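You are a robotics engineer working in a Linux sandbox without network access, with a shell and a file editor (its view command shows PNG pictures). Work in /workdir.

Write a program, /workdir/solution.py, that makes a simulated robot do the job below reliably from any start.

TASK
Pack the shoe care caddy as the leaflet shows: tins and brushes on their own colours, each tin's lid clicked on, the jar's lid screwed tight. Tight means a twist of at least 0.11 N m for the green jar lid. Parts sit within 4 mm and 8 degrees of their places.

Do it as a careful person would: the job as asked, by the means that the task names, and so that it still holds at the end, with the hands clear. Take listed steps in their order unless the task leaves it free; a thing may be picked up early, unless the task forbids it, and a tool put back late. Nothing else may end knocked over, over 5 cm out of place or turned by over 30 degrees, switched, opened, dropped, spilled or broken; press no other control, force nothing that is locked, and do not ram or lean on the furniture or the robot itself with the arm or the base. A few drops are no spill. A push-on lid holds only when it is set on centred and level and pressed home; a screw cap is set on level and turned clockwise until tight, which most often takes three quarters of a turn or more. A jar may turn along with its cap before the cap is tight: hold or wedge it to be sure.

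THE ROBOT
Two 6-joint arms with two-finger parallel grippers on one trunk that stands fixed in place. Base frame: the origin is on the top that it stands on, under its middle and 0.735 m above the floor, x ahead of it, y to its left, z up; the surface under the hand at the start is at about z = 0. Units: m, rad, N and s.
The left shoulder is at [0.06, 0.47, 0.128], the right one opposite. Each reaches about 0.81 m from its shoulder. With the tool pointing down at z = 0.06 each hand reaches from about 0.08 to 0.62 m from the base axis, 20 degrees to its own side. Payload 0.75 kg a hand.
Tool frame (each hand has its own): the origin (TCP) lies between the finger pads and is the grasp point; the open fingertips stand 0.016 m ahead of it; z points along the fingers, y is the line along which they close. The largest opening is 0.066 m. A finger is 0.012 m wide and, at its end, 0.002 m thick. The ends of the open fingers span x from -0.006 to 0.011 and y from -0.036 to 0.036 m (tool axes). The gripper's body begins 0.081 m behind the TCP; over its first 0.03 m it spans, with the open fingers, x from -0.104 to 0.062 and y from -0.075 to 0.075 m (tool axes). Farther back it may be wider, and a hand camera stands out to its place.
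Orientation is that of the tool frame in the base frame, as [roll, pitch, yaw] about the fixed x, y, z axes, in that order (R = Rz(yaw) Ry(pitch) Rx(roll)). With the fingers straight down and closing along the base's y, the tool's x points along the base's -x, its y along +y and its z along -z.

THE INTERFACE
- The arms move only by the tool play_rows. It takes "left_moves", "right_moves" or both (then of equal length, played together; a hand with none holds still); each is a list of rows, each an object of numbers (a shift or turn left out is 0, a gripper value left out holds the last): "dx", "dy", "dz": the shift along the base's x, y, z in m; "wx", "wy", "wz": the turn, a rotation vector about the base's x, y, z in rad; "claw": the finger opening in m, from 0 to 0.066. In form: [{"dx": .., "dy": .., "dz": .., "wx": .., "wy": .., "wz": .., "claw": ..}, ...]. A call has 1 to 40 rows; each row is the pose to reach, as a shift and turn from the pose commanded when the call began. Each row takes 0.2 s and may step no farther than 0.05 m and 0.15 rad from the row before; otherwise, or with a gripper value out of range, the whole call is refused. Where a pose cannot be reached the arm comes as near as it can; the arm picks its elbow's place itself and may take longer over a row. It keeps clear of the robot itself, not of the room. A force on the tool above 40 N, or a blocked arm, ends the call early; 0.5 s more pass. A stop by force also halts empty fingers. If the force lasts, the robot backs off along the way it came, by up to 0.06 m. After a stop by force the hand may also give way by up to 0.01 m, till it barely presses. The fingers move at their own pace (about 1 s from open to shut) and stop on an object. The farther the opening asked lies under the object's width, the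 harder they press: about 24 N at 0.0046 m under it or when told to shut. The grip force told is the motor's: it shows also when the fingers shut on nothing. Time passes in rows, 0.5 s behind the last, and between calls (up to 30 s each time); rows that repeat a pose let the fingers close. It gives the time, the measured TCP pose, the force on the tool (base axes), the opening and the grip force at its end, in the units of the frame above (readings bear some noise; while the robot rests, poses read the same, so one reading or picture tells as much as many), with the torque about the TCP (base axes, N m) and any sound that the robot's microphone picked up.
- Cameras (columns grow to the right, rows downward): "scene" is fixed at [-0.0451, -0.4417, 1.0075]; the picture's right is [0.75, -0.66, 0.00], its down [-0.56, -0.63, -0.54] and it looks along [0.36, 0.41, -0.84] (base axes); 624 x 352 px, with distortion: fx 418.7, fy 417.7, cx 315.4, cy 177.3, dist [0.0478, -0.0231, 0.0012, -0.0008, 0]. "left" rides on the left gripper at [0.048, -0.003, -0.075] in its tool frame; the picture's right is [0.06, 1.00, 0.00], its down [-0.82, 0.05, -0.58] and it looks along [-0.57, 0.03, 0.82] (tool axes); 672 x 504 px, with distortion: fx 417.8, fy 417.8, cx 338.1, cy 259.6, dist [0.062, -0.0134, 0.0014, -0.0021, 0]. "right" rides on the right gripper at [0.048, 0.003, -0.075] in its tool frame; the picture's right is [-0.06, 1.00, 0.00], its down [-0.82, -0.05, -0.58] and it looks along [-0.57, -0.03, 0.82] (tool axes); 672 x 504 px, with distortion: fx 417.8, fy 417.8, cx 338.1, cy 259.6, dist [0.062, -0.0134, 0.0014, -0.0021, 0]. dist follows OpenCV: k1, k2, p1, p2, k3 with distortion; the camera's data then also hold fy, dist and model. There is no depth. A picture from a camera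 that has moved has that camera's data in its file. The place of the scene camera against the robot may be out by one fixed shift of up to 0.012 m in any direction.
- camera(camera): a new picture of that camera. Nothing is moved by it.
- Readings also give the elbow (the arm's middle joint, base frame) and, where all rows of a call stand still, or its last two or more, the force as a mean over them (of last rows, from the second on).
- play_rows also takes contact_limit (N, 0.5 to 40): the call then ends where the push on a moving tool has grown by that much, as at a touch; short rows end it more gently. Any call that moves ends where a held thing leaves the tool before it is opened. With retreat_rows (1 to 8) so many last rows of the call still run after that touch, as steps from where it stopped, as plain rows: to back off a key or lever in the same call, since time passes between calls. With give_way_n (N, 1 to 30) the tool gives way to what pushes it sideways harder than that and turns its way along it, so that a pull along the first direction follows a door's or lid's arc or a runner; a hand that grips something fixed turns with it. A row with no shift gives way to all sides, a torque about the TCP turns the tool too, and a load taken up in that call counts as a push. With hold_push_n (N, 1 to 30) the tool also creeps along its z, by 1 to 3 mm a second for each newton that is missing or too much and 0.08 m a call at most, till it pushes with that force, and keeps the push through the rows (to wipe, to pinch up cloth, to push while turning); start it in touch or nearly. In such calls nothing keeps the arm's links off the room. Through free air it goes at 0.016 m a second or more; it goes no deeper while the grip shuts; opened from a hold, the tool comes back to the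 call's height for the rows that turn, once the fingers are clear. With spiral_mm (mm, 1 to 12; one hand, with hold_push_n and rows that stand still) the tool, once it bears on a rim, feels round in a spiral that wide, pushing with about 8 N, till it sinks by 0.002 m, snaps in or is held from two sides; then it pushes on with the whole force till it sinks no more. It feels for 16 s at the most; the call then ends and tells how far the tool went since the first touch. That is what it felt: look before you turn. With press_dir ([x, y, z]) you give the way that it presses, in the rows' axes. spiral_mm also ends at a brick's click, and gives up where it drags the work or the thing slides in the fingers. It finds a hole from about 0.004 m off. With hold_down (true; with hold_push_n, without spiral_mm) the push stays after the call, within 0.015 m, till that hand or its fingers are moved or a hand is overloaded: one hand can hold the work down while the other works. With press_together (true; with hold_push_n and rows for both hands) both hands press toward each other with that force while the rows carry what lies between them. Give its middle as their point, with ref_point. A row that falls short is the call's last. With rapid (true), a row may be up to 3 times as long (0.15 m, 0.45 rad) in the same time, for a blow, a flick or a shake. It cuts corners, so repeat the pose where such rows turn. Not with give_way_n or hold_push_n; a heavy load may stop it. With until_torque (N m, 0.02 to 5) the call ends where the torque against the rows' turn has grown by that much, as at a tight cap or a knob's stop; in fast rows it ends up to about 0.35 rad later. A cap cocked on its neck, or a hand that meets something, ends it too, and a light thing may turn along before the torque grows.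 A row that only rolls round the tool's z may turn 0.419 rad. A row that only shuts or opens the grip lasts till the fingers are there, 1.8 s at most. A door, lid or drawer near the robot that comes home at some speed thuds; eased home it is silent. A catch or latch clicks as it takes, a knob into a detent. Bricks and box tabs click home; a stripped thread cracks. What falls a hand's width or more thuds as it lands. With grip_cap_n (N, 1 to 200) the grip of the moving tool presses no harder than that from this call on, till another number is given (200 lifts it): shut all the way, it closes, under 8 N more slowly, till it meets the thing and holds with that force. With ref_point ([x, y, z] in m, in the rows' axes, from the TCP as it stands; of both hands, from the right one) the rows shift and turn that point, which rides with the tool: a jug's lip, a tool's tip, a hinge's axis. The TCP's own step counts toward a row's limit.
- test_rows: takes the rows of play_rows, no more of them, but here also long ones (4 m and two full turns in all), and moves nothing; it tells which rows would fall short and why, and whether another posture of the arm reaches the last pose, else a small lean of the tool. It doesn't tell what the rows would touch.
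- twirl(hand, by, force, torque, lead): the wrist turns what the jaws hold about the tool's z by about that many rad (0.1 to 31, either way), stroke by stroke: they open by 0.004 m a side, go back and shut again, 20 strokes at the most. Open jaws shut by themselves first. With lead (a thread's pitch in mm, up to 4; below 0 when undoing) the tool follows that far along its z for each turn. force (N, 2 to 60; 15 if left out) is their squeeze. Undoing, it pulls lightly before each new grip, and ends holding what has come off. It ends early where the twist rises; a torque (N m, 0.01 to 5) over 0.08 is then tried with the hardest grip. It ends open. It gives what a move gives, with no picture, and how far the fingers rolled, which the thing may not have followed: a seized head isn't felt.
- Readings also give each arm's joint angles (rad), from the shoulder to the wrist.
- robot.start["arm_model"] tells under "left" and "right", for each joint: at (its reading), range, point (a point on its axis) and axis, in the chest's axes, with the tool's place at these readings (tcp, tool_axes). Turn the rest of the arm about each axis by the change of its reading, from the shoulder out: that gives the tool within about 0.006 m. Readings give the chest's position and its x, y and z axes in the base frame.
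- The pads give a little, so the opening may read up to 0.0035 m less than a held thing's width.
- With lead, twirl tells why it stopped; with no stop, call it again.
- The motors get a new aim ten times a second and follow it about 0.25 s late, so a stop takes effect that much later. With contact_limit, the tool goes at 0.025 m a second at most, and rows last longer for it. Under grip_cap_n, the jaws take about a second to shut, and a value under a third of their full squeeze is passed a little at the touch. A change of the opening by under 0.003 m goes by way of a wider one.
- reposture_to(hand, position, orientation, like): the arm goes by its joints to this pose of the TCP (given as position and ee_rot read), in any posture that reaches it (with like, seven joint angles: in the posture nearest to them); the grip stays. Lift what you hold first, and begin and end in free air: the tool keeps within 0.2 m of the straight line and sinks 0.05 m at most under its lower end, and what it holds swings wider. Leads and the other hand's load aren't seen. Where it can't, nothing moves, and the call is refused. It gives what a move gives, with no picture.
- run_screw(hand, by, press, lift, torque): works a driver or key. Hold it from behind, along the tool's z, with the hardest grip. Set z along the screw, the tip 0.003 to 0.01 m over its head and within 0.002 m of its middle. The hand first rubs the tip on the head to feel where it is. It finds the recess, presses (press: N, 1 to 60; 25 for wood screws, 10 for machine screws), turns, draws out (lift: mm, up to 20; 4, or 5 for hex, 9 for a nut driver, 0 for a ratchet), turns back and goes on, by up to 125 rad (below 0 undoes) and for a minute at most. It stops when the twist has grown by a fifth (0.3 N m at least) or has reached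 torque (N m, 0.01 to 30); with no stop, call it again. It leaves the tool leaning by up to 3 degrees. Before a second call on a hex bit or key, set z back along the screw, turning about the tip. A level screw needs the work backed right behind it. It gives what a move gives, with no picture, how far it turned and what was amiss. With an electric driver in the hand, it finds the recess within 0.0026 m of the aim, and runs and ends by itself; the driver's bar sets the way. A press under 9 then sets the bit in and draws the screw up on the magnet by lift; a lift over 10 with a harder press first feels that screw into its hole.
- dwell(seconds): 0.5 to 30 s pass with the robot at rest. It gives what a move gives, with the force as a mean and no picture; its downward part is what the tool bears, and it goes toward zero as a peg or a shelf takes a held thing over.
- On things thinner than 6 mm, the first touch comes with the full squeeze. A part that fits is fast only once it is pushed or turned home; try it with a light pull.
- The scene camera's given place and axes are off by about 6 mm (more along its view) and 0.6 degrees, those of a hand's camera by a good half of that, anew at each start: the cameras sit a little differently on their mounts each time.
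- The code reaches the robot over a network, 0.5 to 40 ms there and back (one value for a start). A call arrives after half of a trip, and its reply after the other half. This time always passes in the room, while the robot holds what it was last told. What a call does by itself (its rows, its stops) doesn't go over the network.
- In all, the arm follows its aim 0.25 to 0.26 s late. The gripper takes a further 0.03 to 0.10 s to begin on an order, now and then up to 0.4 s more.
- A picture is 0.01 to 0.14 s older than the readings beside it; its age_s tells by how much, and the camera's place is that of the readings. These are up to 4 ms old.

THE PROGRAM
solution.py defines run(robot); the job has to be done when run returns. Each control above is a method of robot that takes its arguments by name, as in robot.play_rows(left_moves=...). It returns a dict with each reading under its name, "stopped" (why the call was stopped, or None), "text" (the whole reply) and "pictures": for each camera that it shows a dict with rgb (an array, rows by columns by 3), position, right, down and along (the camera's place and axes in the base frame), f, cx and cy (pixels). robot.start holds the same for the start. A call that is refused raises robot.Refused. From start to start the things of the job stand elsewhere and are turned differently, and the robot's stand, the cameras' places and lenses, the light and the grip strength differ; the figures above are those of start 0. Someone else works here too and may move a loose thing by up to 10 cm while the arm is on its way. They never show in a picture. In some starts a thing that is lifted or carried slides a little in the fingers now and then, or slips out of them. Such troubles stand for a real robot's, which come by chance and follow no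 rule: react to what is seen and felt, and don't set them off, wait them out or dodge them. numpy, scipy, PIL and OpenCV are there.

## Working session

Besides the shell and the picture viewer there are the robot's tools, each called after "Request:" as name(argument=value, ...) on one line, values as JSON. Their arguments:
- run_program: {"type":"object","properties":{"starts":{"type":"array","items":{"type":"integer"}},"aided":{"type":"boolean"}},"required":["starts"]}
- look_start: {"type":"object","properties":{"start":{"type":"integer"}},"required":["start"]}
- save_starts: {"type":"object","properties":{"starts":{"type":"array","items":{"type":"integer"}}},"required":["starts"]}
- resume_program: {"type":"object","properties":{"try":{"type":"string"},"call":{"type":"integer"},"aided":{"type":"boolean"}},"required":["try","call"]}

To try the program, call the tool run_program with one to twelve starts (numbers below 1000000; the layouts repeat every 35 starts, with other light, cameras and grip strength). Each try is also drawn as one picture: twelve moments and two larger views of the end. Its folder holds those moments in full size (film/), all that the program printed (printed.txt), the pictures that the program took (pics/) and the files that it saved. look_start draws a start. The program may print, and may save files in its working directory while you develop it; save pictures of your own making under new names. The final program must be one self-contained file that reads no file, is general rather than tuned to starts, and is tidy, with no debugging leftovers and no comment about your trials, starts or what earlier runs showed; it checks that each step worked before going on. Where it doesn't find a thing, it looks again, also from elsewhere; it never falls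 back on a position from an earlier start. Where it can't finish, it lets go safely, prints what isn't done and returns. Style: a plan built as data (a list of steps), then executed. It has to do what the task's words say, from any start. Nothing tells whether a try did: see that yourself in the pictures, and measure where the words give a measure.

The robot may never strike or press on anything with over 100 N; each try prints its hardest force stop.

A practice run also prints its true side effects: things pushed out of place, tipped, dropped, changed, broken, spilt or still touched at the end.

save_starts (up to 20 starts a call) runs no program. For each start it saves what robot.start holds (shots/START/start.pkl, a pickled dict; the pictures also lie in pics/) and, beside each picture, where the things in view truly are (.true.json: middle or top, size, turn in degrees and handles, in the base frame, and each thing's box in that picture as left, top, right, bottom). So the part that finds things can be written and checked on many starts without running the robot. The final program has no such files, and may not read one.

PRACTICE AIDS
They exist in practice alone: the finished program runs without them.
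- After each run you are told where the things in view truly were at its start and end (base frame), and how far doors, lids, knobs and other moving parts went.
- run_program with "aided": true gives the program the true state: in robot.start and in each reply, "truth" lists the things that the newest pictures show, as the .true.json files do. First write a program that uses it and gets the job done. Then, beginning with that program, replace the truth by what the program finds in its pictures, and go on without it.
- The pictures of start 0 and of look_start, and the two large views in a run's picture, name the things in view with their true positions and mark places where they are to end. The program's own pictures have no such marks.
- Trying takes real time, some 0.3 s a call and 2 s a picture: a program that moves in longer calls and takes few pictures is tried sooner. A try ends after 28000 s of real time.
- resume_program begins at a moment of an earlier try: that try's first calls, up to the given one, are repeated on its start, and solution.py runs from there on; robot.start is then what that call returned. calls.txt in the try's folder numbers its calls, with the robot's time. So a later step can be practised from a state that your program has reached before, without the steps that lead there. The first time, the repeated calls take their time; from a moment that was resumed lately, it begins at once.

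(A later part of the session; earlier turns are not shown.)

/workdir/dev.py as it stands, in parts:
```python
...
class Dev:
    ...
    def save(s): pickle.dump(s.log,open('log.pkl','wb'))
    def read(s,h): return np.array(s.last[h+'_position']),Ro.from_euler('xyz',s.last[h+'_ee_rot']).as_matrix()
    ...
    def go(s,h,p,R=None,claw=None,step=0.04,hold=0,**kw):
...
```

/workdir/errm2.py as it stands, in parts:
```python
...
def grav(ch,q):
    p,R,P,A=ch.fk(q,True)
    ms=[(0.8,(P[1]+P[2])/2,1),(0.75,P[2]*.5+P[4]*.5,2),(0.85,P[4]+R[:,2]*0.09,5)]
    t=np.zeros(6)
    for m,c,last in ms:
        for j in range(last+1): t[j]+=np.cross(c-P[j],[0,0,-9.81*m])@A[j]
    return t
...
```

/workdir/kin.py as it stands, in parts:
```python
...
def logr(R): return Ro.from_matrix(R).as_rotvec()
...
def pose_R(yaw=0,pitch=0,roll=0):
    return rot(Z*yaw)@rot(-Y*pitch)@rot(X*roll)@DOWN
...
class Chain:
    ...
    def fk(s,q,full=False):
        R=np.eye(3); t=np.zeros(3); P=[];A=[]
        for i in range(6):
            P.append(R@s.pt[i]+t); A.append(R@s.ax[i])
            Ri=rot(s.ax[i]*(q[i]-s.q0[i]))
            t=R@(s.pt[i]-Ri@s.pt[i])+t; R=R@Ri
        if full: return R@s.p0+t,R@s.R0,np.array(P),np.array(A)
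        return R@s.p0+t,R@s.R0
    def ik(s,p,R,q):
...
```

```bash
cd /workdir; cat > errm3.py <<'EOF'
from tools import *; from cam import *
from scipy.optimize import least_squares
np.set_printoptions(linewidth=220,suppress=True)
data=pickle.load(open('cal3.pkl','rb'))
for (s,h),(ch,L) in data.items():
    W=np.array([1e3]*3+[57.3*5]*3)
    for l in L: l['p0'],l['R0']=ch.fk(l['q'])
    def model(x,l,mode):
        p0,R0=l['p0'],l['R0']; p1,R1=ch.fk(l['q']+x[:6]); R=R1@R0.T@l['R']
        if mode=='sep': p1=ch.fk(l['q']+x[12:18])[0]
        if mode=='scale': p1=p0+(p1-p0)*x[12]*30
        if mode=='const': p1=p0+x[12:15]
        if mode=='rot': R=rot(x[:3])@l['R']@rot(x[3:6]); p1=p0+x[12:15]
        if mode=='lin': p1=p0+x[12:15]+x[15:24].reshape(3,3)@(p0-[.3,0,.2])
        return l['p']+p1-p0,R
    for mode in('sep','scale','const','lin'):
        def res(x):
            r=[]
            for l in L:
                p,R=model(x,l,mode); cp=p+R@(l['m']+x[6:9]); cR=R@rot(x[9:12])@l['mR']
                r.append(np.r_[l['tp']-cp,logr(l['tR']@cR.T)]*W)
            return np.array(r)
        n=24 if mode=='lin' else 18
        pr=np.r_[[10]*9,[100]*3,[3]*(n-12)]
        r=least_squares(lambda x:np.r_[res(x).ravel(),x*pr],np.zeros(n),loss='soft_l1',x_scale=0.01,max_nfev=15); e=res(r.x);x=r.x
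        print(s,h,mode.ljust(6),'med',(np.median(abs(e),0)*1.48/[1,1,1,5,5,5]).round(2),'q',np.degrees(x[:6]).round(1),'m',(x[6:9]*1e3).round(1),np.degrees(x[9:12]).round(1),'x',(x[12:]*1e3).round(1))
EOF
python3 errm3.py | cut -c1-220
```

```text
3 left sep    med [0.49 0.73 1.09 0.05 0.03 0.04] q [ 0.1  0.   0.  -0.6 -1.1  0.4] m [-0.  -1.5 -0.5] [-0.1 -0.  -0. ] x [ 13.2   6.   -2.2 -18.6  -9.2  -0.2]
3 left scale  med [0.56 1.12 1.13 0.06 0.04 0.04] q [ 0.4 -0.1  0.2 -0.6 -1.2  0.6] m [ 0.2 -1.5 -0.4] [-0.2 -0.  -0. ] x [28.3  0.   0.   0.   0.   0. ]
3 left const  med [1.09 2.17 1.41 0.06 0.05 0.03] q [ 0.1  0.1  0.1 -0.6 -1.2  0.3] m [ 0.1  0.  -0.1] [-0.2 -0.   0. ] x [ 0.8 -0.5 -0.6  0.   0.   0. ]
3 left lin    med [0.94 0.66 0.75 0.05 0.03 0.03] q [ 0.1  0.   0.  -0.6 -1.1  0.4] m [-1.4  2.6  2.1] [-0.2 -0.  -0. ] x [  1.5 -10.1   0.8   7.2  -8.7  17.4   0.5  27.2  -9.   -4.5   0.1   7.6]
3 right sep    med [0.72 1.09 0.86 0.07 0.08 0.12] q [-0.9 -0.2 -0.2  2.8 -1.6  0.9] m [-1.9 -1.1 -1.4] [ 0.2  0.4 -0. ] x [-7.6  0.7 -2.5 48.8 -6.8  0.1]
3 right scale  med [1.09 1.09 1.8  0.1  0.15 0.08] q [-0.3 -0.9  0.6  2.7 -1.8  1.5] m [-1.9 -0.5  1. ] [ 0.2  0.3 -0. ] x [24.8  0.   0.   0.   0.   0. ]
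3 right const  med [1.56 1.05 2.75 0.07 0.08 0.11] q [-0.8 -0.2 -0.2  2.8 -1.6  1. ] m [-3.1 -1.9  0.3] [0.2 0.3 0. ] x [-4.2  4.   2.3  0.   0.   0. ]
3 right lin    med [0.98 0.6  1.87 0.06 0.09 0.11] q [-0.8 -0.2 -0.2  2.7 -1.7  1.1] m [-4.  -1.6  0.6] [ 0.2  0.3 -0. ] x [ -5.2   3.    3.1  19.1  -8.7 -21.2  -8.2  -3.9  -4.3 -13.5  -1.9 -13.1]
4 left sep    med [0.57 1.44 1.28 0.05 0.05 0.08] q [-0.7 -0.1 -0.1  2.2 -2.1 -4.7] m [ 4.1 -1.6 -5.3] [ 0.2 -0.3  0. ] x [ -0.7   1.9   3.9  31.  -16.8   1.4]
4 left scale  med [0.84 1.72 1.34 0.17 0.14 0.14] q [-0.  -0.5  0.6  2.2 -2.4 -4.1] m [ 4.1 -2.5 -3.3] [ 0.2 -0.4 -0. ] x [21.6  0.   0.   0.   0.   0. ]
4 left const  med [1.93 1.06 2.29 0.06 0.06 0.07] q [-0.6 -0.1 -0.1  2.2 -2.1 -4.6] m [ 3.8 -0.6 -6.8] [ 0.2 -0.4  0. ] x [-3.2 -5.2 -3.3  0.   0.   0. ]
4 left lin    med [0.57 0.87 1.51 0.06 0.05 0.08] q [-0.6 -0.1 -0.1  2.2 -2.1 -4.6] m [ 2.1 -0.2 -5.3] [ 0.2 -0.3  0. ] x [ -6.9  -4.8  -2.   18.3  14.8  18.2  11.1   2.7   5.2  -3.9   5.4 -31.5]
4 right sep    med [0.82 1.38 1.39 0.05 0.06 0.1 ] q [-1.2 -0.2 -0.2  3.4 -1.6  3.9] m [-3.6  0.9  4.2] [ 0.4 -0.1  0. ] x [-9.8  0.9 -1.6 56.3 -3.2 -2. ]
4 right scale  med [1.01 1.74 2.13 0.13 0.15 0.11] q [-0.6 -1.   0.7  3.4 -1.8  4.2] m [-3.1  2.   6.9] [ 0.4 -0.1  0.3] x [28.2  0.   0.   0.   0.   0. ]
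4 right const  med [2.55 1.36 2.79 0.06 0.07 0.1 ] q [-1.2 -0.2 -0.2  3.4 -1.5  4.3] m [-5.4 -0.5  7.2] [ 0.4 -0.1 -0.3] x [-5.4  3.4  4.5  0.   0.   0. ]
4 right lin    med [1.44 1.11 2.2  0.05 0.07 0.11] q [-1.2 -0.2 -0.2  3.4 -1.6  4. ] m [-7.7  0.7  6.8] [ 0.4 -0.1  0. ] x [ -8.    0.5   2.6  27.2 -15.2  -2.7 -14.6  -7.3  -3.6  -2.2  -4.9   8.6]
5 left sep    med [1.07 1.4  1.49 0.13 0.13 0.25] q [-0.6 -0.3 -0.3  2.1 -0.4  4.8] m [-4.2 -2.   2. ] [-0.1 -0.5 -0. ] x [ -9.    5.1 -11.4  40.4  16.7   3.3]
5 left scale  med [2.58 2.3  1.27 0.17 0.13 0.28] q [-1.1  0.4 -0.8  2.  -0.6  3.6] m [-6.1 -4.6  0.6] [-0.1 -0.5 -0.8] x [-3.9  0.   0.   0.   0.   0. ]
5 left const  med [1.43 2.64 1.51 0.14 0.13 0.26] q [-0.5 -0.3 -0.3  2.  -0.4  4.9] m [-5.  -1.2  1.8] [-0.1 -0.5 -0. ] x [-3.7 -1.3  1.3  0.   0.   0. ]
5 left lin    med [0.84 1.7  0.94 0.14 0.13 0.25] q [-0.5 -0.3 -0.3  2.  -0.4  4.9] m [-6.8 -2.5  2.8] [-0.1 -0.5 -0. ] x [ -6.7   1.1   2.5   9.1  17.7 -32.9  11.8 -10.6  15.6  -6.1   0.5 -12.3]
5 right sep    med [1.87 2.63 1.84 0.15 0.18 0.3 ] q [-1.6 -0.3 -0.3  7.  -1.4  1.4] m [-0.2  2.2 -1.3] [ 0.1 -0.1  0.7] x [-29.5  -2.9  -6.2  98.8  16.   -0. ]
5 right scale  med [1.97 2.64 2.03 0.15 0.2  0.32] q [-1.9 -1.7  1.1  7.  -1.3  1.8] m [ 0.2  1.6 -0.4] [ 0.1 -0.1  0. ] x [23.9  0.   0.   0.   0.   0. ]
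5 right const  med [3.44 4.98 3.17 0.16 0.2  0.29] q [-1.5 -0.3 -0.3  6.9 -1.4  2.2] m [-0.7  0.2  3.8] [ 0.1 -0.1  0. ] x [-6.8  2.7 10.6  0.   0.   0. ]
5 right lin    med [1.92 1.66 2.67 0.17 0.2  0.29] q [-1.5 -0.3 -0.3  6.9 -1.4  2.3] m [-2.4  4.   3.9] [ 0.1 -0.1 -0.1] x [ -9.3  -5.4  11.   28.6 -23.1 -12.3 -18.7 -34.9 -41.3  10.9  -0.  -26.8]
10 left sep    med [1.63 1.37 1.32 0.08 0.09 0.18] q [-1.7 -0.3 -0.3  4.3 -2.1  3.6] m [ 1.3 -2.4 -7.4] [-0.3 -0.1 -0. ] x [-15.1  15.4  -7.4  79.7  -4.9   0.5]
10 left scale  med [2.18 2.5  2.04 0.27 0.17 0.13] q [-0.7 -0.5  0.2  4.4 -2.6  4.5] m [ 2.3 -4.1 -2.8] [-0.4 -0.1 -0.1] x [22.6  0.   0.   0.   0.   0. ]
10 left const  med [4.42 2.42 3.01 0.09 0.08 0.16] q [-1.6 -0.3 -0.3  4.3 -2.2  3.8] m [-0.7 -1.6 -9. ] [-0.3 -0.1 -0. ] x [-4.7 -7.5 -2.2  0.   0.   0. ]
10 left lin    med [4.19 1.35 2.51 0.09 0.07 0.16] q [-1.5 -0.3 -0.3  4.3 -2.2  3.8] m [-3.9 -1.5 -4.5] [-0.3 -0.1 -0. ] x [-9.9 -3.7  1.5 42.3 20.6  6.9 20.1 -5.3  0.2 -2.8  1.5 -6. ]
10 right sep    med [0.58 0.9  0.94 0.13 0.1  0.07] q [-1.1  0.1  0.1  2.1 -1.2 -1.1] m [0.4 1.5 1.7] [ 0.2 -0.2 -0. ] x [-4.3  5.1 -1.4 32.6  1.4 -1.8]
10 right scale  med [0.78 1.29 1.96 0.2  0.11 0.1 ] q [-0.2 -0.6  0.7  2.  -1.3 -0.3] m [0.3 2.  3.2] [ 0.2 -0.2  0. ] x [24.  0.  0.  0.  0.  0.]
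10 right const  med [1.34 0.87 1.63 0.15 0.1  0.08] q [-0.9  0.1  0.1  2.  -1.2 -1. ] m [-0.3  1.   3.4] [ 0.2 -0.2  0. ] x [-3.2  2.7  1.2  0.   0.   0. ]
10 right lin    med [0.88 0.71 1.07 0.14 0.09 0.07] q [-1.   0.1  0.1  2.1 -1.2 -1. ] m [-0.8  1.8  2.2] [ 0.2 -0.2  0. ] x [ -4.8   1.5  -1.9   9.9 -11.8  -6.7  -8.4  -4.3   4.    2.7  -8.5  -4.3]
```

```bash
cd /workdir; ls -l --time-style=full-iso runs/006*/{solution.py,printed.txt,film.png,pics/000_left.png} | cut -c30-; cat > fric.py <<'EOF'
from tools import *; from kin import *
np.set_printoptions(linewidth=220,suppress=True)
exec(open('errm2.py').read().split("def grav")[1].split("for (s,h)")[0].join(["def grav",""]))
for s in (4,5,10):
  L=pickle.load(open(f'runs/006_start{s}/log.pkl','rb')); st=pickle.load(open(f'shots/{s}/start.pkl','rb'))
  for h in ('left','right'):
    ch=Chain(st,h); E=[];Dr=[];Gs=[]; prev=None
    for d in L[1:]:
        if d['call']!='play_rows' or d['kw']['h']!=h: continue
        if d['stopped']: break
        q=np.array(d[h+'_joint angles'])[J]; p,R=d['cmd'][h]; qc,e=ch.ik(p,R,q)
        if prev is not None:
            w=logr(prev[1]@R.T); qb,_=ch.ik(p+(prev[0]-p)*.25,rot(w*.25)@R,qc); dq=qc-qb
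            E.append(qc-q); Dr.append(np.where(abs(dq)>0.04,np.sign(dq),0)); Gs.append(grav(ch,q))
        prev=(p,R)
    E,Dr,Gs=map(np.array,(E,Dr,Gs))
    if len(E)<12: continue
    print(s,h,len(E))
    for j in range(6):
        m=Dr[:,j]!=0; A=np.c_[np.ones(len(E)),Dr[:,j],Gs[:,j]][m]
        if j in(0,5): A=A[:,:2]
        x=np.linalg.lstsq(A,E[m,j],rcond=None)[0]
        print('  j',j,m.sum(),(x*1e3).round(1),'res',((E[m,j]-A@x).std()*1e3).round(1),'g',Gs[:,j].min().round(2),Gs[:,j].max().round(2))
EOF
python3 fric.py
```

```text
954 1970-01-01 00:00:00.000000000 +0000 runs/006_start10/film.png
912 1970-01-01 00:00:00.000000000 +0000 runs/006_start10/pics/000_left.png
543 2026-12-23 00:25:32.412910130 +0000 runs/006_start10/printed.txt
214 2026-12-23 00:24:29.083457174 +0000 runs/006_start10/solution.py
626 1970-01-01 00:00:00.000000000 +0000 runs/006_start3/film.png
437 1970-01-01 00:00:00.000000000 +0000 runs/006_start3/pics/000_left.png
001 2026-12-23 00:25:47.805464670 +0000 runs/006_start3/printed.txt
214 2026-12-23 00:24:28.508103252 +0000 runs/006_start3/solution.py
080 1970-01-01 00:00:00.000000000 +0000 runs/006_start4/film.png
978 1970-01-01 00:00:00.000000000 +0000 runs/006_start4/pics/000_left.png
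133 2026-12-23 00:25:27.778665656 +0000 runs/006_start4/printed.txt
214 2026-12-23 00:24:27.881750164 +0000 runs/006_start4/solution.py
738 1970-01-01 00:00:00.000000000 +0000 runs/006_start5/film.png
498 1970-01-01 00:00:00.000000000 +0000 runs/006_start5/pics/000_left.png
590 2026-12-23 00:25:17.328494559 +0000 runs/006_start5/printed.txt
214 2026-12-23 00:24:28.592749823 +0000 runs/006_start5/solution.py
4 left 26
  j 0 21 [12.4 -1.2] res 12.5 g 0.0 0.0
  j 1 20 [ 4.1 16.1 -3.5] res 10.2 g 0.03 8.01
  j 2 19 [192.6   4.1 -51.4] res 18.5 g 3.3 3.84
  j 3 16 [-14.7  -5.1 -70. ] res 8.8 g -0.25 0.2
  j 4 19 [-14.8  -1.2 -24.8] res 13.7 g -0.27 0.24
  j 5 23 [7.  4.5] res 11.6 g -0.0 0.0
4 right 37
  j 0 24 [15.6  2.8] res 10.3 g 0.0 0.0
  j 1 27 [ 2.2 19.  -3.4] res 10.1 g 0.26 7.88
  j 2 32 [35.5  8.6 -2.9] res 16.0 g 3.3 3.84
  j 3 22 [-18.7   1.9 -49.3] res 8.1 g -0.25 0.17
  j 4 30 [-32.9   1.3 -19.8] res 18.0 g -0.29 0.24
  j 5 32 [9.9 6.9] res 11.4 g -0.0 0.0
5 right 37
  j 0 28 [10.4  1.9] res 8.8 g 0.0 0.0
  j 1 29 [-13.4   9.4   1.6] res 9.8 g 0.27 8.1
  j 2 32 [239.5   9.9 -61.4] res 16.6 g 3.31 3.84
  j 3 17 [-12.2   5.8  -1.5] res 10.6 g -0.26 0.26
  j 4 24 [-31.6   5.5  34.8] res 18.9 g -0.23 0.27
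  j 5 36 [5.4 7.9] res 11.0 g -0.0 0.0
10 right 37
  j 0 26 [18.8 -5.5] res 21.6 g 0.0 0.0
  j 1 31 [-10.   16.9   0.6] res 10.4 g -0.92 8.53
  j 2 31 [-228.5   11.6   64.4] res 18.1 g 3.41 3.82
  j 3 18 [-10.   12.5  38.9] res 8.5 g -0.27 0.14
  j 4 28 [-23.3   0.8 -57. ] res 19.5 g -0.19 0.22
  j 5 35 [13.9 -0.2] res 21.3 g -0.0 0.0
```

```bash
cd /workdir; cat > t2.py <<'EOF'
from tools import *; from kin import *
np.set_printoptions(linewidth=220,suppress=True)
s=4;h='right'
L=pickle.load(open(f'runs/006_start{s}/log.pkl','rb')); st=pickle.load(open(f'shots/{s}/start.pkl','rb')); ch=Chain(st,h); t=0
for d in L[1:]:
    if d['call']!='play_rows': continue
    dt=d['t']-t; t=d['t']
    if d['kw']['h']!=h: continue
    q=np.array(d[h+'_joint angles'])[J]; p,R=d['cmd'][h]; qc,e=ch.ik(p,R,q)
    Rr=Ro.from_euler('xyz',d[h+'_ee_rot']).as_matrix(); pr=np.array(d[h+'_position'])
    _,_,P,A=ch.fk(q,True); tau=np.c_[np.cross(A,pr-P),A]@np.r_[d[h+'_ft_force'],d[h+'_moment']]
    print(round(dt,1),((pr-p)*1e3).round(1),(logr(Rr@R.T)*1e3).round(0),((qc-q)*1e3).round(0),tau.round(2),[l for l in d['text'].split('\n') if ':' not in l or 'row' in l])
EOF
python3 t2.py | head -24
```

```text
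2.9 [ 2.9 -1.   5.8] [18.  9.  6.] [ 19. -22.  35. -17. -24.  20.] [-0.16  0.8  -1.09 -0.15 -1.62  0.06] []
2.8 [ 2.9 -4.2  4.6] [ 10.   6. -12.] [ 14.  13.  -3. -11.  -2.   2.] [ 0.37  1.1   3.95 -0.13  2.62  0.06] []
1.3 [ 3.1 -1.1 -9.5] [-28.  33.  -1.] [ 16. -27.  15. -26. -25.  19.] [ 0.16 -0.09 -3.9   0.06 -2.82  0.03] []
2.4 [ 2.7 -0.5 -2.9] [-4. 56. -0.] [ 15. -40.  31. -17. -46.   3.] [-0.25  2.03  1.46 -0.36 -0.59  0.01] []
1.2 [ 4.  -4.9  8.9] [ 2. 22.  4.] [ 32. -10.  40. -15. -55.  24.] [-0.31 -0.67 -1.9  -0.   -0.5  -0.08] []
1.5 [ 0.9 -6.7  2.4] [-1. 29.  6.] [ 22.  -4.  14. -21. -40.  20.] [ 0.46  1.3   3.85 -0.27  2.41  0.02] []
1.4 [ 5.2 -1.4 -7.2] [-9. 41. -6.] [ 27. -30.  18. -28. -18.  23.] [-0.2  -0.16 -3.71 -0.04 -2.87 -0.01] []
1.4 [-2.3 -2.9  4.5] [-3. 28. -5.] [  8.  -8.  26. -13. -42.  -2.] [ 0.05  0.8   3.4  -0.24  2.18  0.04] []
1.4 [ 0.8 -4.3  5.2] [ 7. 24. -9.] [ 17.  -4.  19. -20. -28.   6.] [ 0.05  1.14  3.88 -0.    2.44 -0.05] []
3.5 [ 0.3 -6.6  3.3] [-8. -7.  2.] [  4.  23. -28.  11.   1.   6.] [ 1.07  1.57  4.44  0.1   3.99 -0.03] []
4.2 [  2.1  -0.1 -10.5] [-40.  44. -15.] [ 16. -49.  47. -24. -49.  13.] [ 0.86 -0.72 -4.36 -0.09 -3.34 -0.03] []
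1.6 [ 1.6  0.2 -5.1] [-23.  46.  10.] [  6. -38.  36.  -8. -52.   9.] [-0.03  0.06 -3.47  0.26 -2.21 -0.01] []
2.0 [ 3.  -1.1  8.4] [15.  4.  9.] [ 47. -13.  31. -26. -25.  49.] [-0.03 -0.31 -2.58  0.44 -1.58  0.02] []
2.8 [ 0.9 -3.1  4.9] [  8.   1. -12.] [  7.  17. -15.  -6.   5.  -5.] [ 0.64  1.67  4.34 -0.38  3.36 -0.02] []
3.2 [ 4.1 -1.  -1. ] [-24.  49.   3.] [ 13. -47.  54.  -7. -64.   9.] [-0.1   0.02 -3.08  0.02 -1.9  -0.04] []
1.2 [-2.1 -3.1  7.7] [-4. 24. 15.] [  9.  -5.  35.  -3. -56.  13.] [ 0.59  0.89  3.68 -0.19  1.81 -0.01] []
1.8 [ 2.8 -2.6  3.6] [-7. 31. -2.] [ 40. -10.  23. -30. -35.  43.] [-0.03 -0.16 -3.2   0.05 -1.59 -0.  ] []
1.9 [-1.9 -4.8  4.1] [-12.  31.  -7.] [  9.  -7.  28. -19. -48.   7.] [-0.66  1.7   3.95  0.08  2.61 -0.  ] []
1.8 [ 2.5 -0.8  1.9] [-21.  33.  13.] [  6. -31.  39.   6. -52.   1.] [-0.47  0.09 -2.96  0.18 -2.1  -0.03] []
1.6 [-1.4 -5.2  3.5] [-3. 32.  9.] [ 17.  -8.  27. -21. -53.  20.] [ 0.39  1.14  3.75 -0.12  2.15 -0.  ] []
1.3 [ 0.5 -2.2  5. ] [-14.  28.  -1.] [  6. -23.  49.  -4. -56. -13.] [ 0.86  0.89  3.48 -0.24  2.22  0.04] []
1.8 [ 0.8 -2.9  5.5] [ 5. 24. -5.] [ 14.  -8.  31. -19. -36.   8.] [-0.01  1.19  3.87  0.01  2.32 -0.  ] []
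1.2 [ 5.  -2.  -1.2] [-17.  38.   3.] [ 24. -32.  29. -15. -41.  15.] [-0.59 -0.18 -2.98  0.03 -1.72  0.02] []
1.4 [-2.2 -3.4  5.5] [10. 29. -7.] [ 15.  -1.  14. -24. -33.   4.] [ 0.19  0.83  3.76 -0.06  2.29 -0.01] []
```

```bash
cd /workdir; cat > t3.py <<'EOF'
from tools import *; from kin import *
np.set_printoptions(linewidth=220,suppress=True)
for s,h,dl in ((4,'right',[-1.,-0.2,-0.3,3.4,-1.6,4.1]),(5,'right',[-1.8,-.4,-.6,7,-1,2])):
  dl=np.radians(dl)
  L=pickle.load(open(f'runs/006_start{s}/log.pkl','rb')); st=pickle.load(open(f'shots/{s}/start.pkl','rb')); ch=Chain(st,h)
  p00,R00=L[0]['cmd'][h]; pt0,Rt0=ch.fk(ch.q0+dl); E0=[];E1=[]
  for d in L[1:]:
    if d['call']!='play_rows' or d['kw']['h']!=h: continue
    q=np.array(d[h+'_joint angles'])[J]; p,R=d['cmd'][h]; qc,e=ch.ik(p,R,q)
    qt,_=ch.ik(pt0+p-p00,R@R00.T@Rt0,q+dl)
    E0.append(qc-q);E1.append(qt-q-dl)
  E0,E1=np.array(E0)*1e3,np.array(E1)*1e3
  print(E0.mean(0).round(),E0.std(0).round()); print(E1.mean(0).round(),E1.std(0).round()); print(np.c_[E0,E1][:12].round())
EOF
python3 t3.py
```

```text
[ 15. -14.  24. -16. -34.  11.] [ 9. 18. 18.  9. 17. 13.]
[ 23.  39. -49. -42.  62.   3.] [17. 26. 44. 30. 35. 19.]
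[[ 19. -22.  35. -17. -24.  20.   9.   8.  12. -19.  42.   2.]
 [ 14.  13.  -3. -11.  -2.   2.   8.  43. -46.  -4.  51.  -8.]
 [ 16. -27.  15. -26. -25.  19.   4.   1. -29.  -6.  32. -36.]
 [ 15. -40.  31. -17. -46.   3.  53.  19. -34. -82.  59.  24.]
 [ 32. -10.  40. -15. -55.  24.  44.  47. -16. -47.  43.  12.]
 [ 22.  -4.  14. -21. -40.  20.  28.  51. -66. -41.  78.   6.]
 [ 27. -30.  18. -28. -18.  23.  28.  27. -60. -45.  92.   3.]
 [  8.  -8.  26. -13. -42.  -2.  29.  68. -86. -56.  95.   8.]
 [ 17.  -4.  19. -20. -28.   6.  26.  73. -98. -36. 103.  19.]
 [  4.  23. -28.  11.   1.   6.  18. -12.  34. -31. -54.  -1.]
 [ 16. -49.  47. -24. -49.  13.  21.  34. -92. -55.  97. -11.]
 [  6. -38.  36.  -8. -52.   9.  25.  17. -45. -57.  74.  10.]]
[ 10.  -7.  15. -10. -26.   6.] [ 8. 16. 19. 10. 18. 13.]
[ 39.  52. -57. -79.  77.   3.] [47. 48. 78. 76. 79. 57.]
[[  20.  -11.   27.  -16.  -26.   18.    5.   39.  -13.  -51.   91.   -3.]
 [  10.   -1.   21.    9.  -45.  -14.  118.   60.  -83. -215.   92.   89.]
 [   3.   19.  -13.    3.   -1.    6.   10.  -12.   38.  -24.  -71.  -26.]
 [  15.  -20.   31.  -20.  -30.   18.   28.   78.  -51.  -75.   99.   -8.]
 [  12.    9.   -4.  -11.  -10.    5.   10.   60.  -70.   -6.   74.  -21.]
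 [   9.  -37.   33.  -20.  -42.    3.   35.   96. -180. -103.  185.  -17.]
 [  -1.    9.   -5.   -9.  -12.    4.    7.  142. -235.  -20.  190.   24.]
 [   7.  -14.   -3.   -0.   -2.    1.    5.  -29.   35.   -7.  -47.  -39.]
 [   4.  -20.   11.  -18.  -17.    0.   -7.  -14.    5.   -9.   -6.  -60.]
 [   8.  -14.   14.  -16.  -20.   12.  -17.   10.  -15.   18.   30. -101.]
 [  -6.  -13.   34.    9.  -52.  -16.  145.   28.  -28. -244.   53.  129.]
 [  10.   -9.   22.   -5.  -39.    5.   75.   79. -105. -142.  148.   55.]]
```

```bash
cd /workdir; cat > solution.py <<'EOF'
import sys; sys.path.insert(0,'/workdir')
from dev import *
np.set_printoptions(linewidth=220,suppress=True)
def run(robot):
    D=Dev(robot); h='right'; ch=D.ch[h]
    D.go(h,[0.36,-0.3,0.25],pose_R(0.5),hold=3)
    q0,_=ch.ik(*D.cmd[h],D.q(h))
    def st(q,tag,hold=0):
        D.go(h,*ch.fk(q),hold=hold)
        qr,_=ch.ik(*D.read(h),D.q(h))
        print(tag,((q-q0)*1e3).round(0),'e',((q-D.q(h))*1e3).round(0),D.last[h+'_ft_force'],D.last[h+'_moment'])
    for j in range(6):
        for a in [20,40,60,50,40,30,20,10,0,-20,-40,-60,-50,-40,-30,-20,0]:
            q=q0.copy(); q[j]+=a/1e3; st(q,f'j{j}')
    D.save()
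EOF
```

```text
(no output)
```

Request:
run_program(starts=[4])

```text
start 4: the program ran to its end; ended at 77 s after 103 calls; force stops 0; side effects: none; picture: runs/007_start4/film.png
truly, at the start (base frame, m): red wax tin middle [0.6, 0.362, 0.011], turned -142.0 degrees; blue wax tin middle [0.212, 0.044, 0.019], turned -138.0 degrees; yellow wax tin middle [0.375, 0.438, 0.019], turned 89.0 degrees; black travel brush middle [0.346, -0.21, 0.025], turned 35.0 degrees; beige travel brush middle [0.22, -0.314, 0.025], turned -108.0 degrees; dauber brush middle [0.554, -0.224, 0.052], turned 52.0 degrees; dauber brush middle [0.353, -0.415, 0.052], turned -58.0 degrees; pocket horn middle [0.449, -0.299, 0.072], turned -90.0 degrees; suede eraser middle [0.421, -0.384, 0.037], turned 18.0 degrees; proofing stick middle [0.344, -0.308, 0.047], turned 61.0 degrees; red wax lid middle [0.279, 0.383, 0.013], turned 144.0 degrees; blue wax lid middle [0.264, 0.546, 0.005], turned 60.0 degrees; yellow wax lid middle [0.449, 0.334, 0.013], turned 172.0 degrees; green jar lid middle [0.374, 0.348, 0.015], turned 10.0 degrees; shoe care caddy middle [0.358, 0.042, 0.031], turned -90.0 degrees; blue work board middle [0.367, 0.042, 0.004], turned -90.0 degrees
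truly, at the end (base frame, m): red wax tin middle [0.6, 0.362, 0.011], turned -142.0 degrees; blue wax tin middle [0.212, 0.044, 0.019], turned -138.0 degrees; yellow wax tin middle [0.375, 0.438, 0.019], turned 89.0 degrees; black travel brush middle [0.346, -0.21, 0.025], turned 35.0 degrees; dauber brush middle [0.554, -0.224, 0.052], turned 52.0 degrees; dauber brush middle [0.353, -0.415, 0.052], turned -58.0 degrees; pocket horn middle [0.449, -0.299, 0.072], turned -90.0 degrees; suede eraser middle [0.421, -0.384, 0.037], turned 18.0 degrees; proofing stick middle [0.344, -0.308, 0.047], turned 61.0 degrees; red wax lid middle [0.279, 0.383, 0.013], turned 144.0 degrees; blue wax lid middle [0.264, 0.546, 0.005], turned 60.0 degrees; yellow wax lid middle [0.449, 0.334, 0.013], turned 172.0 degrees; green jar lid middle [0.374, 0.348, 0.015], turned 10.0 degrees; drying block middle [0.452, -0.243, 0.023], turned -90.0 degrees; shoe care caddy middle [0.358, 0.042, 0.031], turned -90.0 degrees; blue work board middle [0.367, 0.042, 0.004], turned -90.0 degrees
5, 1.7] [-0.22, 0.28, 0.0]
j4 [  0.   0.   0.   0. -40.   0.] e [ 14.   4.  20. -21. -28.  13.] [1.6, 0.2, 2.3] [-0.11, 0.33, 0.05]
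j4 [  0.   0.   0.   0. -60.   0.] e [ 12.   4.  18. -21. -24.  13.] [4.2, 2.2, 4.9] [-0.1, 0.31, 0.02]
j4 [  0.   0.   0.   0. -50.   0.] e [ 12.   4.  18. -21. -14.  13.] [0.5, -0.1, 1.1] [0.09, -0.26, -0.05]
j4 [  0.   0.   0.   0. -40.   0.] e [ 12.   4.  18. -21. -18.  13.] [-2.0, -0.2, -1.5] [0.17, -0.28, 0.02]
j4 [  0.   0.   0.   0. -30.   0.] e [ 12.   4.  18. -21. -22.  13.] [-4.8, -1.8, -4.3] [0.14, -0.26, -0.02]
j4 [  0.   0.   0.   0. -20.   0.] e [ 12.   4.  18. -21. -20.  13.] [-2.6, -1.5, -1.8] [0.17, -0.28, -0.04]
j4 [0. 0. 0. 0. 0. 0.] e [ 12.   4.  18. -19. -20.  12.] [-1.1, -0.3, -0.1] [0.2, -0.25, 0.05]
j5 [ 0.  0.  0.  0.  0. 20.] e [ 12.   4.  18. -21. -23.  18.] [-1.5, -0.3, -1.7] [0.09, -0.33, 0.0]
j5 [ 0.  0.  0.  0.  0. 40.] e [ 12.   4.  20. -17. -23.  11.] [-3.1, -0.8, -2.5] [0.16, -0.25, 0.05]
j5 [ 0.  0.  0.  0.  0. 60.] e [ 12.   4.  18. -23. -23.  17.] [0.5, 1.1, 2.0] [-0.06, 0.0, -0.01]
j5 [ 0.  0.  0.  0.  0. 50.] e [ 12.   4.  20. -19. -23.   7.] [-2.9, -2.8, -2.6] [0.24, -0.29, 0.01]
j5 [ 0.  0.  0.  0.  0. 40.] e [ 12.   4.  18. -19. -23.   4.] [3.0, 1.1, 2.9] [-0.11, 0.27, 0.0]
j5 [ 0.  0.  0.  0.  0. 30.] e [ 14.   4.  18. -23. -23.  14.] [-0.4, -0.2, 0.5] [-0.09, -0.01, -0.05]
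j5 [ 0.  0.  0.  0.  0. 20.] e [ 14.   4.  20. -21. -23.   7.] [-2.8, -3.4, -4.1] [0.19, -0.28, 0.02]
j5 [ 0.  0.  0.  0.  0. 10.] e [ 14.   4.  18. -21. -23.  11.] [1.5, 1.4, 3.4] [-0.08, 0.26, 0.0]
j5 [0. 0. 0. 0. 0. 0.] e [ 14.   4.  18. -21. -23.   6.] [2.4, 1.6, 3.1] [-0.13, 0.29, 0.01]
j5 [  0.   0.   0.   0.   0. -20.] e [ 14.   4.  18. -21. -23.   7.] [2.5, 1.1, 2.6] [-0.09, 0.26, 0.02]
j5 [  0.   0.   0.   0.   0. -40.] e [ 14.   4.  18. -21. -23.   6.] [-3.4, -1.4, -2.5] [0.06, -0.23, 0.0]
j5 [  0.   0.   0.   0.   0. -60.] e [ 14.   4.  18. -21. -27.   6.] [-1.1, -0.7, 0.4] [-0.15, 0.27, 0.02]
j5 [  0.   0.   0.   0.   0. -50.] e [ 14.   4.  18. -21. -27.  12.] [0.6, -0.3, 0.9] [-0.12, 0.35, 0.06]
j5 [  0.   0.   0.   0.   0. -40.] e [ 14.   4.  18. -21. -27.  13.] [0.6, -1.0, 0.2] [-0.1, 0.32, -0.01]
j5 [  0.   0.   0.   0.   0. -30.] e [ 14.   4.  18. -21. -27.  15.] [0.1, -0.7, 0.4] [-0.1, 0.31, 0.05]
j5 [  0.   0.   0.   0.   0. -20.] e [ 14.   4.  18. -21. -27.  16.] [-0.2, -1.3, -0.1] [-0.1, 0.29, 0.05]
j5 [0. 0. 0. 0. 0. 0.] e [ 14.   4.  18. -21. -25.  13.] [-0.5, -0.6, 1.0] [-0.14, 0.31, 0.01]
```

```bash
cd /workdir; python3 - <<'EOF'
import re,numpy as np
L=open('runs/007_start4/printed.txt').read().strip().split('\n')
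for j in range(5):
    rows=[l for l in L if l.startswith(f'j{j}')]
    A=np.array([[float(x) for x in re.findall(r'-?\d+\.?\d*',l[2:])] for l in rows])
    print('joint',j,'cmd',A[:,j].astype(int).tolist())
    for k in range(6): print('   e',k,A[:,6+k].astype(int).tolist())
    print('   Fx',A[:,12].tolist()); print('   Fz',A[:,14].tolist())
EOF
```

```text
joint 0 cmd [20, 40, 60, 50, 40, 30, 20, 10, 0, -20, -40, -60, -50, -40, -30, -20, 0]
   e 0 [20, 16, 18, 13, 10, 9, 15, 12, 11, 12, 9, 6, 16, 12, 12, 19, 14]
   e 1 [-19, -19, -17, -17, -17, -16, -16, -16, -16, -16, -14, -14, -14, -14, -14, -14, -14]
   e 2 [18, 16, 16, 16, 16, 16, 16, 16, 16, 16, 16, 16, 18, 18, 18, 18, 18]
   e 3 [-23, -19, -21, -24, -19, -19, -23, -23, -21, -21, -21, -17, -24, -21, -17, -23, -19]
   e 4 [-20, -20, -20, -20, -23, -23, -23, -23, -23, -23, -23, -23, -25, -25, -25, -23, -23]
   e 5 [10, 10, 12, 17, 12, 13, 12, 12, 12, 15, 13, 8, 12, 6, 8, 8, 8]
   Fx [10.7, 9.4, 5.6, 5.5, 3.7, 7.3, 2.7, 3.8, 2.9, 3.9, 5.3, 0.9, 3.5, 1.7, 1.6, 4.5, 3.9]
   Fz [3.8, 3.5, 1.1, 1.0, -1.2, 1.8, -2.8, -2.2, -2.4, -0.2, 0.6, -4.8, -2.7, -2.8, -2.7, -0.6, 1.3]
joint 1 cmd [20, 40, 60, 50, 40, 30, 20, 10, 0, -20, -40, -60, -50, -40, -30, -20, 0]
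   e 0 [12, 12, 14, 14, 14, 14, 14, 14, 14, 14, 14, 14, 14, 14, 14, 14, 14]
   e 1 [6, 14, 15, 5, -5, -15, -24, -23, -26, -25, -21, -21, -10, 0, 9, 12, 16]
   e 2 [20, 20, 20, 20, 20, 20, 20, 18, 20, 20, 18, 18, 20, 20, 20, 20, 22]
   e 3 [-19, -17, -19, -21, -19, -21, -21, -21, -21, -19, -21, -19, -21, -21, -21, -23, -19]
   e 4 [-25, -25, -25, -25, -25, -27, -25, -23, -25, -27, -25, -25, -25, -27, -25, -25, -23]
   e 5 [8, 8, 8, 8, 8, 8, 8, 8, 8, 8, 8, 8, 8, 8, 8, 8, 8]
   Fx [-5.5, -2.4, -2.6, -3.8, 1.5, 3.8, 6.6, 2.4, 2.2, 2.5, 5.7, 4.2, -2.2, -2.9, -6.4, -2.3, 1.1]
   Fz [-4.0, 0.9, 2.6, -2.1, 0.0, -0.1, 1.4, -4.4, -3.6, -5.3, 0.7, -2.3, -5.3, -3.7, -4.6, 0.7, 4.1]
joint 2 cmd [20, 40, 60, 50, 40, 30, 20, 10, 0, -20, -40, -60, -50, -40, -30, -20, 0]
   e 0 [14, 14, 14, 14, 14, 14, 14, 14, 14, 16, 14, 14, 16, 16, 14, 14, 14]
   e 1 [11, 11, 11, 11, 11, 9, 9, 9, 9, 7, 7, 7, 7, 5, 5, 5, 5]
   e 2 [28, 25, 24, 14, 16, 13, 14, 14, 16, 14, 15, 12, 24, 25, 27, 28, 32]
   e 3 [-19, -19, -21, -21, -21, -21, -21, -21, -21, -21, -19, -23, -19, -21, -21, -21, -19]
   e 4 [-21, -23, -23, -23, -25, -25, -25, -25, -25, -25, -25, -25, -23, -23, -23, -23, -27]
   e 5 [8, 8, 8, 8, 12, 12, 12, 12, 12, 13, 12, 12, 12, 12, 10, 10, 8]
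   Fx [0.3, 0.9, 0.6, -7.7, -8.6, -8.3, -7.7, -7.7, -10.0, -8.2, -8.3, -8.4, 2.8, 2.2, 1.8, 2.1, 1.0]
   Fz [2.8, 3.7, 2.7, -5.1, -6.0, -5.0, -6.6, -6.2, -6.2, -6.1, -5.2, -5.3, 5.5, 5.1, 3.5, 3.8, 3.8]
joint 3 cmd [20, 40, 60, 50, 40, 30, 20, 10, 0, -20, -40, -60, -50, -40, -30, -20, 0]
   e 0 [14, 14, 14, 14, 14, 12, 12, 12, 14, 14, 14, 14, 12, 12, 12, 12, 12]
   e 1 [5, 5, 5, 5, 5, 5, 5, 5, 5, 5, 5, 5, 5, 5, 5, 4, 4]
   e 2 [27, 25, 25, 23, 23, 23, 23, 23, 23, 23, 23, 23, 23, 23, 23, 23, 23]
   e 3 [-17, -16, -17, -23, -28, -21, -27, -20, -26, -20, -26, -23, -17, -21, -20, -15, -17]
   e 4 [-27, -27, -27, -27, -27, -27, -27, -25, -25, -25, -27, -27, -25, -25, -28, -27, -27]
   e 5 [12, 8, 8, 8, 10, 8, 8, 10, 10, 10, 10, 12, 12, 10, 8, 8, 13]
   Fx [2.9, 2.4, 0.6, 0.3, -1.1, -1.1, 1.0, -3.2, 0.6, -1.3, -5.0, -3.5, 1.4, -1.3, -5.8, 2.0, -1.1]
   Fz [3.4, 4.0, 2.1, 2.2, 0.5, 1.9, 3.7, -1.9, 2.8, 1.7, -4.1, -1.7, 2.7, 0.0, -5.5, 4.5, 0.1]
joint 4 cmd [20, 40, 60, 50, 40, 30, 20, 10, 0, -20, -40, -60, -50, -40, -30, -20, 0]
   e 0 [14, 14, 14, 14, 14, 14, 14, 14, 14, 14, 14, 12, 12, 12, 12, 12, 12]
   e 1 [4, 4, 4, 4, 4, 4, 4, 4, 4, 4, 4, 4, 4, 4, 4, 4, 4]
   e 2 [23, 23, 23, 23, 23, 23, 23, 22, 22, 20, 20, 18, 18, 18, 18, 18, 18]
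   e 3 [-21, -19, -21, -21, -21, -21, -21, -21, -21, -21, -21, -21, -21, -21, -21, -21, -19]
   e 4 [-26, -23, -24, -29, -34, -28, -33, -29, -30, -33, -28, -24, -14, -18, -22, -20, -20]
   e 5 [15, 15, 15, 13, 13, 13, 13, 13, 13, 13, 13, 13, 13, 13, 13, 13, 12]
   Fx [-4.6, 0.1, -1.9, 1.0, -1.3, 1.4, -0.1, 2.8, 2.6, 0.4, 1.6, 4.2, 0.5, -2.0, -4.8, -2.6, -1.1]
   Fz [-3.6, -0.5, -2.5, 2.9, 0.5, 4.3, 1.9, 4.2, 4.6, 1.7, 2.3, 4.9, 1.1, -1.5, -4.3, -1.8, -0.1]
```

```bash
cd /workdir; cat > fric2.py <<'EOF'
from tools import *; from kin import *
from scipy.optimize import least_squares
np.set_printoptions(linewidth=220,suppress=True)
exec(open('errm2.py').read().split("def grav")[1].split("for (s,h)")[0].join(["def grav",""]))
for s in (3,4,5,10):
  L=pickle.load(open(f'runs/006_start{s}/log.pkl','rb')); st=pickle.load(open(f'shots/{s}/start.pkl','rb'))
  for h in ('left','right'):
    ch=Chain(st,h); E=[];Dr=[];Gs=[]; prev=None; Ji=[];Q=[]
    for d in L[1:]:
        if d['call']!='play_rows' or d['kw']['h']!=h: continue
        if d['stopped']: break
        q=np.array(d[h+'_joint angles'])[J]; p,R=d['cmd'][h]; qc,e=ch.ik(p,R,q)
        if prev is not None:
            w=logr(prev[1]@R.T); qb,_=ch.ik(p+(prev[0]-p)*.25,rot(w*.25)@R,qc); dq=qc-qb
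            E.append(qc-q); Dr.append(np.where(abs(dq)>[.02,.04,.02,.015,.02,.02],np.sign(dq),0)); Gs.append(grav(ch,q)); Q.append(q)
            _,_,P,A=ch.fk(qc,True); Jm=np.c_[np.cross(A,p-P),A].T
            Ji.append(np.linalg.inv(Jm)@np.block([[np.eye(3),np.zeros((3,3))],[np.zeros((3,3)),R]]))
        prev=(p,R)
    E,Dr,Gs,Ji,Q=map(np.array,(E,Dr,Gs,Ji,Q))
    if len(E)<12: continue
    for mode in ('pose','pose+c','pose+g'):
        def res(x):
            r=E+Ji@x[:6]-Dr*x[6:12]
            if mode=='pose+c': r=r-x[12:18]
            if mode=='pose+g': r=r-x[12:18]*Gs
            return r
        r=least_squares(lambda x:np.r_[(res(x)*(Dr!=0)).ravel(),x*.01],np.zeros(18)); x=r.x
        print(s,h,mode,'dp',(x[:6]*1e3).round(1),'band',(x[6:12]*1e3).round(1),(x[12:]*1e3).round(1),'res',(np.sqrt(((res(x)*(Dr!=0))**2).sum(0)/(Dr!=0).sum(0))*1e3).round(1))
EOF
python3 fric2.py
```

```text
3 right pose dp [  1.6  -1.6   5.  -19.7  -6.8   5.5] band [ 3.7 14.5 13.9  5.5  7.7  5.5] [0. 0. 0. 0. 0. 0.] res [ 3.4 12.   8.   4.4  7.9  3.8]
3 right pose+c dp [  0.2  -2.    7.2 -19.2 -10.8   3. ] band [ 5.2 15.2 13.4  5.2  7.9  7.3] [  0.7 -15.3  -4.5   0.7  -3.9  -0.9] res [3.5 7.4 4.7 3.9 3.8 2.9]
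3 right pose+g dp [  0.   -2.7   8.3 -18.9 -10.5   4.5] band [ 5.8 18.9 13.1  3.8  7.3  7.4] [  0.   -3.3  -1.5 -23.4  -4.4 -30.7] res [4.  4.7 4.6 2.9 3.6 2.9]
4 left pose dp [  2.4   0.    4.6   8.8 -17.2  -2.4] band [ 2.4 12.4 12.6  3.8  3.5  5.5] [0. 0. 0. 0. 0. 0.] res [ 3.6 13.1 11.   4.4  8.3  4.6]
4 left pose+c dp [   1.2    0.9    7.9    8.2  -18.5 -127.6] band [ 3.4 16.7  9.8  4.2  4.9  6.6] [ -0.8 -15.5 -13.1  -1.3   2.8 125.9] res [3.2 8.5 7.  4.7 4.9 4.3]
4 left pose+g dp [  1.1   1.    7.4   8.5 -19.1  -2. ] band [ 3.7 19.9  9.7  2.3  4.2  6.7] [  0.   -3.4  -2.8 -19.4 -17.9  -5.6] res [3.3 4.3 7.2 4.5 4.4 4.2]
4 right pose dp [  1.8  -1.2   6.6 -21.7  -2.8   2.3] band [ 2.9 13.  11.5  4.2  6.   4.7] [0. 0. 0. 0. 0. 0.] res [4.9 9.6 7.5 4.6 6.9 4.3]
4 right pose+c dp [  0.9  -0.8   8.1 -21.2  -7.1  32.6] band [ 3.7 14.4 10.9  4.3  7.   5.7] [  1.8 -10.1  -5.9   1.3  -4.6  32. ] res [4.5 6.8 5.8 3.5 4.2 3.8]
4 right pose+g dp [  0.8  -1.6   9.6 -20.6  -7.    1.4] band [ 4.4 18.3 10.8  3.4  6.6  6.1] [ -0.   -2.6  -2.3 -11.8  -5.  -27.5] res [4.6 4.8 5.9 3.4 3.9 3.7]
5 right pose dp [  0.1  -1.4   6.4 -18.6   0.2   4.3] band [ 4.2 11.6 10.5  4.5  3.8  6.9] [0. 0. 0. 0. 0. 0.] res [4.4 9.2 7.2 3.4 6.9 4.1]
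5 right pose+c dp [ -0.6  -1.6   6.2 -19.1  -1.8  36.2] band [ 5.3 13.   9.4  5.   5.3  7.7] [ -0.3 -10.5   0.2   1.2  -7.5  32.5] res [4.6 5.3 5.3 2.8 4.2 4.3]
5 right pose+g dp [ -0.9  -1.8   8.  -19.3  -1.2   3.3] band [ 5.5 17.4  9.5  4.4  4.6  7.5] [  0.   -2.7  -1.4  -7.7  -9.8 -19.8] res [4.7 4.5 5.2 3.  4.2 4.2]
10 right pose dp [  0.7  -2.2   4.9 -20.   -4.8   3.6] band [ 2.7 14.1 13.1  5.7  2.4  5.8] [0. 0. 0. 0. 0. 0.] res [ 3.1 10.7  8.2  2.4  8.   3.4]
10 right pose+c dp [ -1.1  -3.    8.5 -19.3  -6.6   6.2] band [ 4.1 15.6 10.6  5.7  5.9  5.8] [  1.6 -15.  -10.3   0.7   1.7   5. ] res [2.3 7.1 4.5 2.7 3.2 3.2]
10 right pose+g dp [ -0.8  -3.1   7.9 -19.3  -6.8   2.5] band [ 4.1 19.5 10.6  4.8  5.5  6.2] [  0.   -3.1  -2.4 -12.3  -8.8  31.6] res [2.6 3.8 4.6 2.5 3.1 2.9]
```

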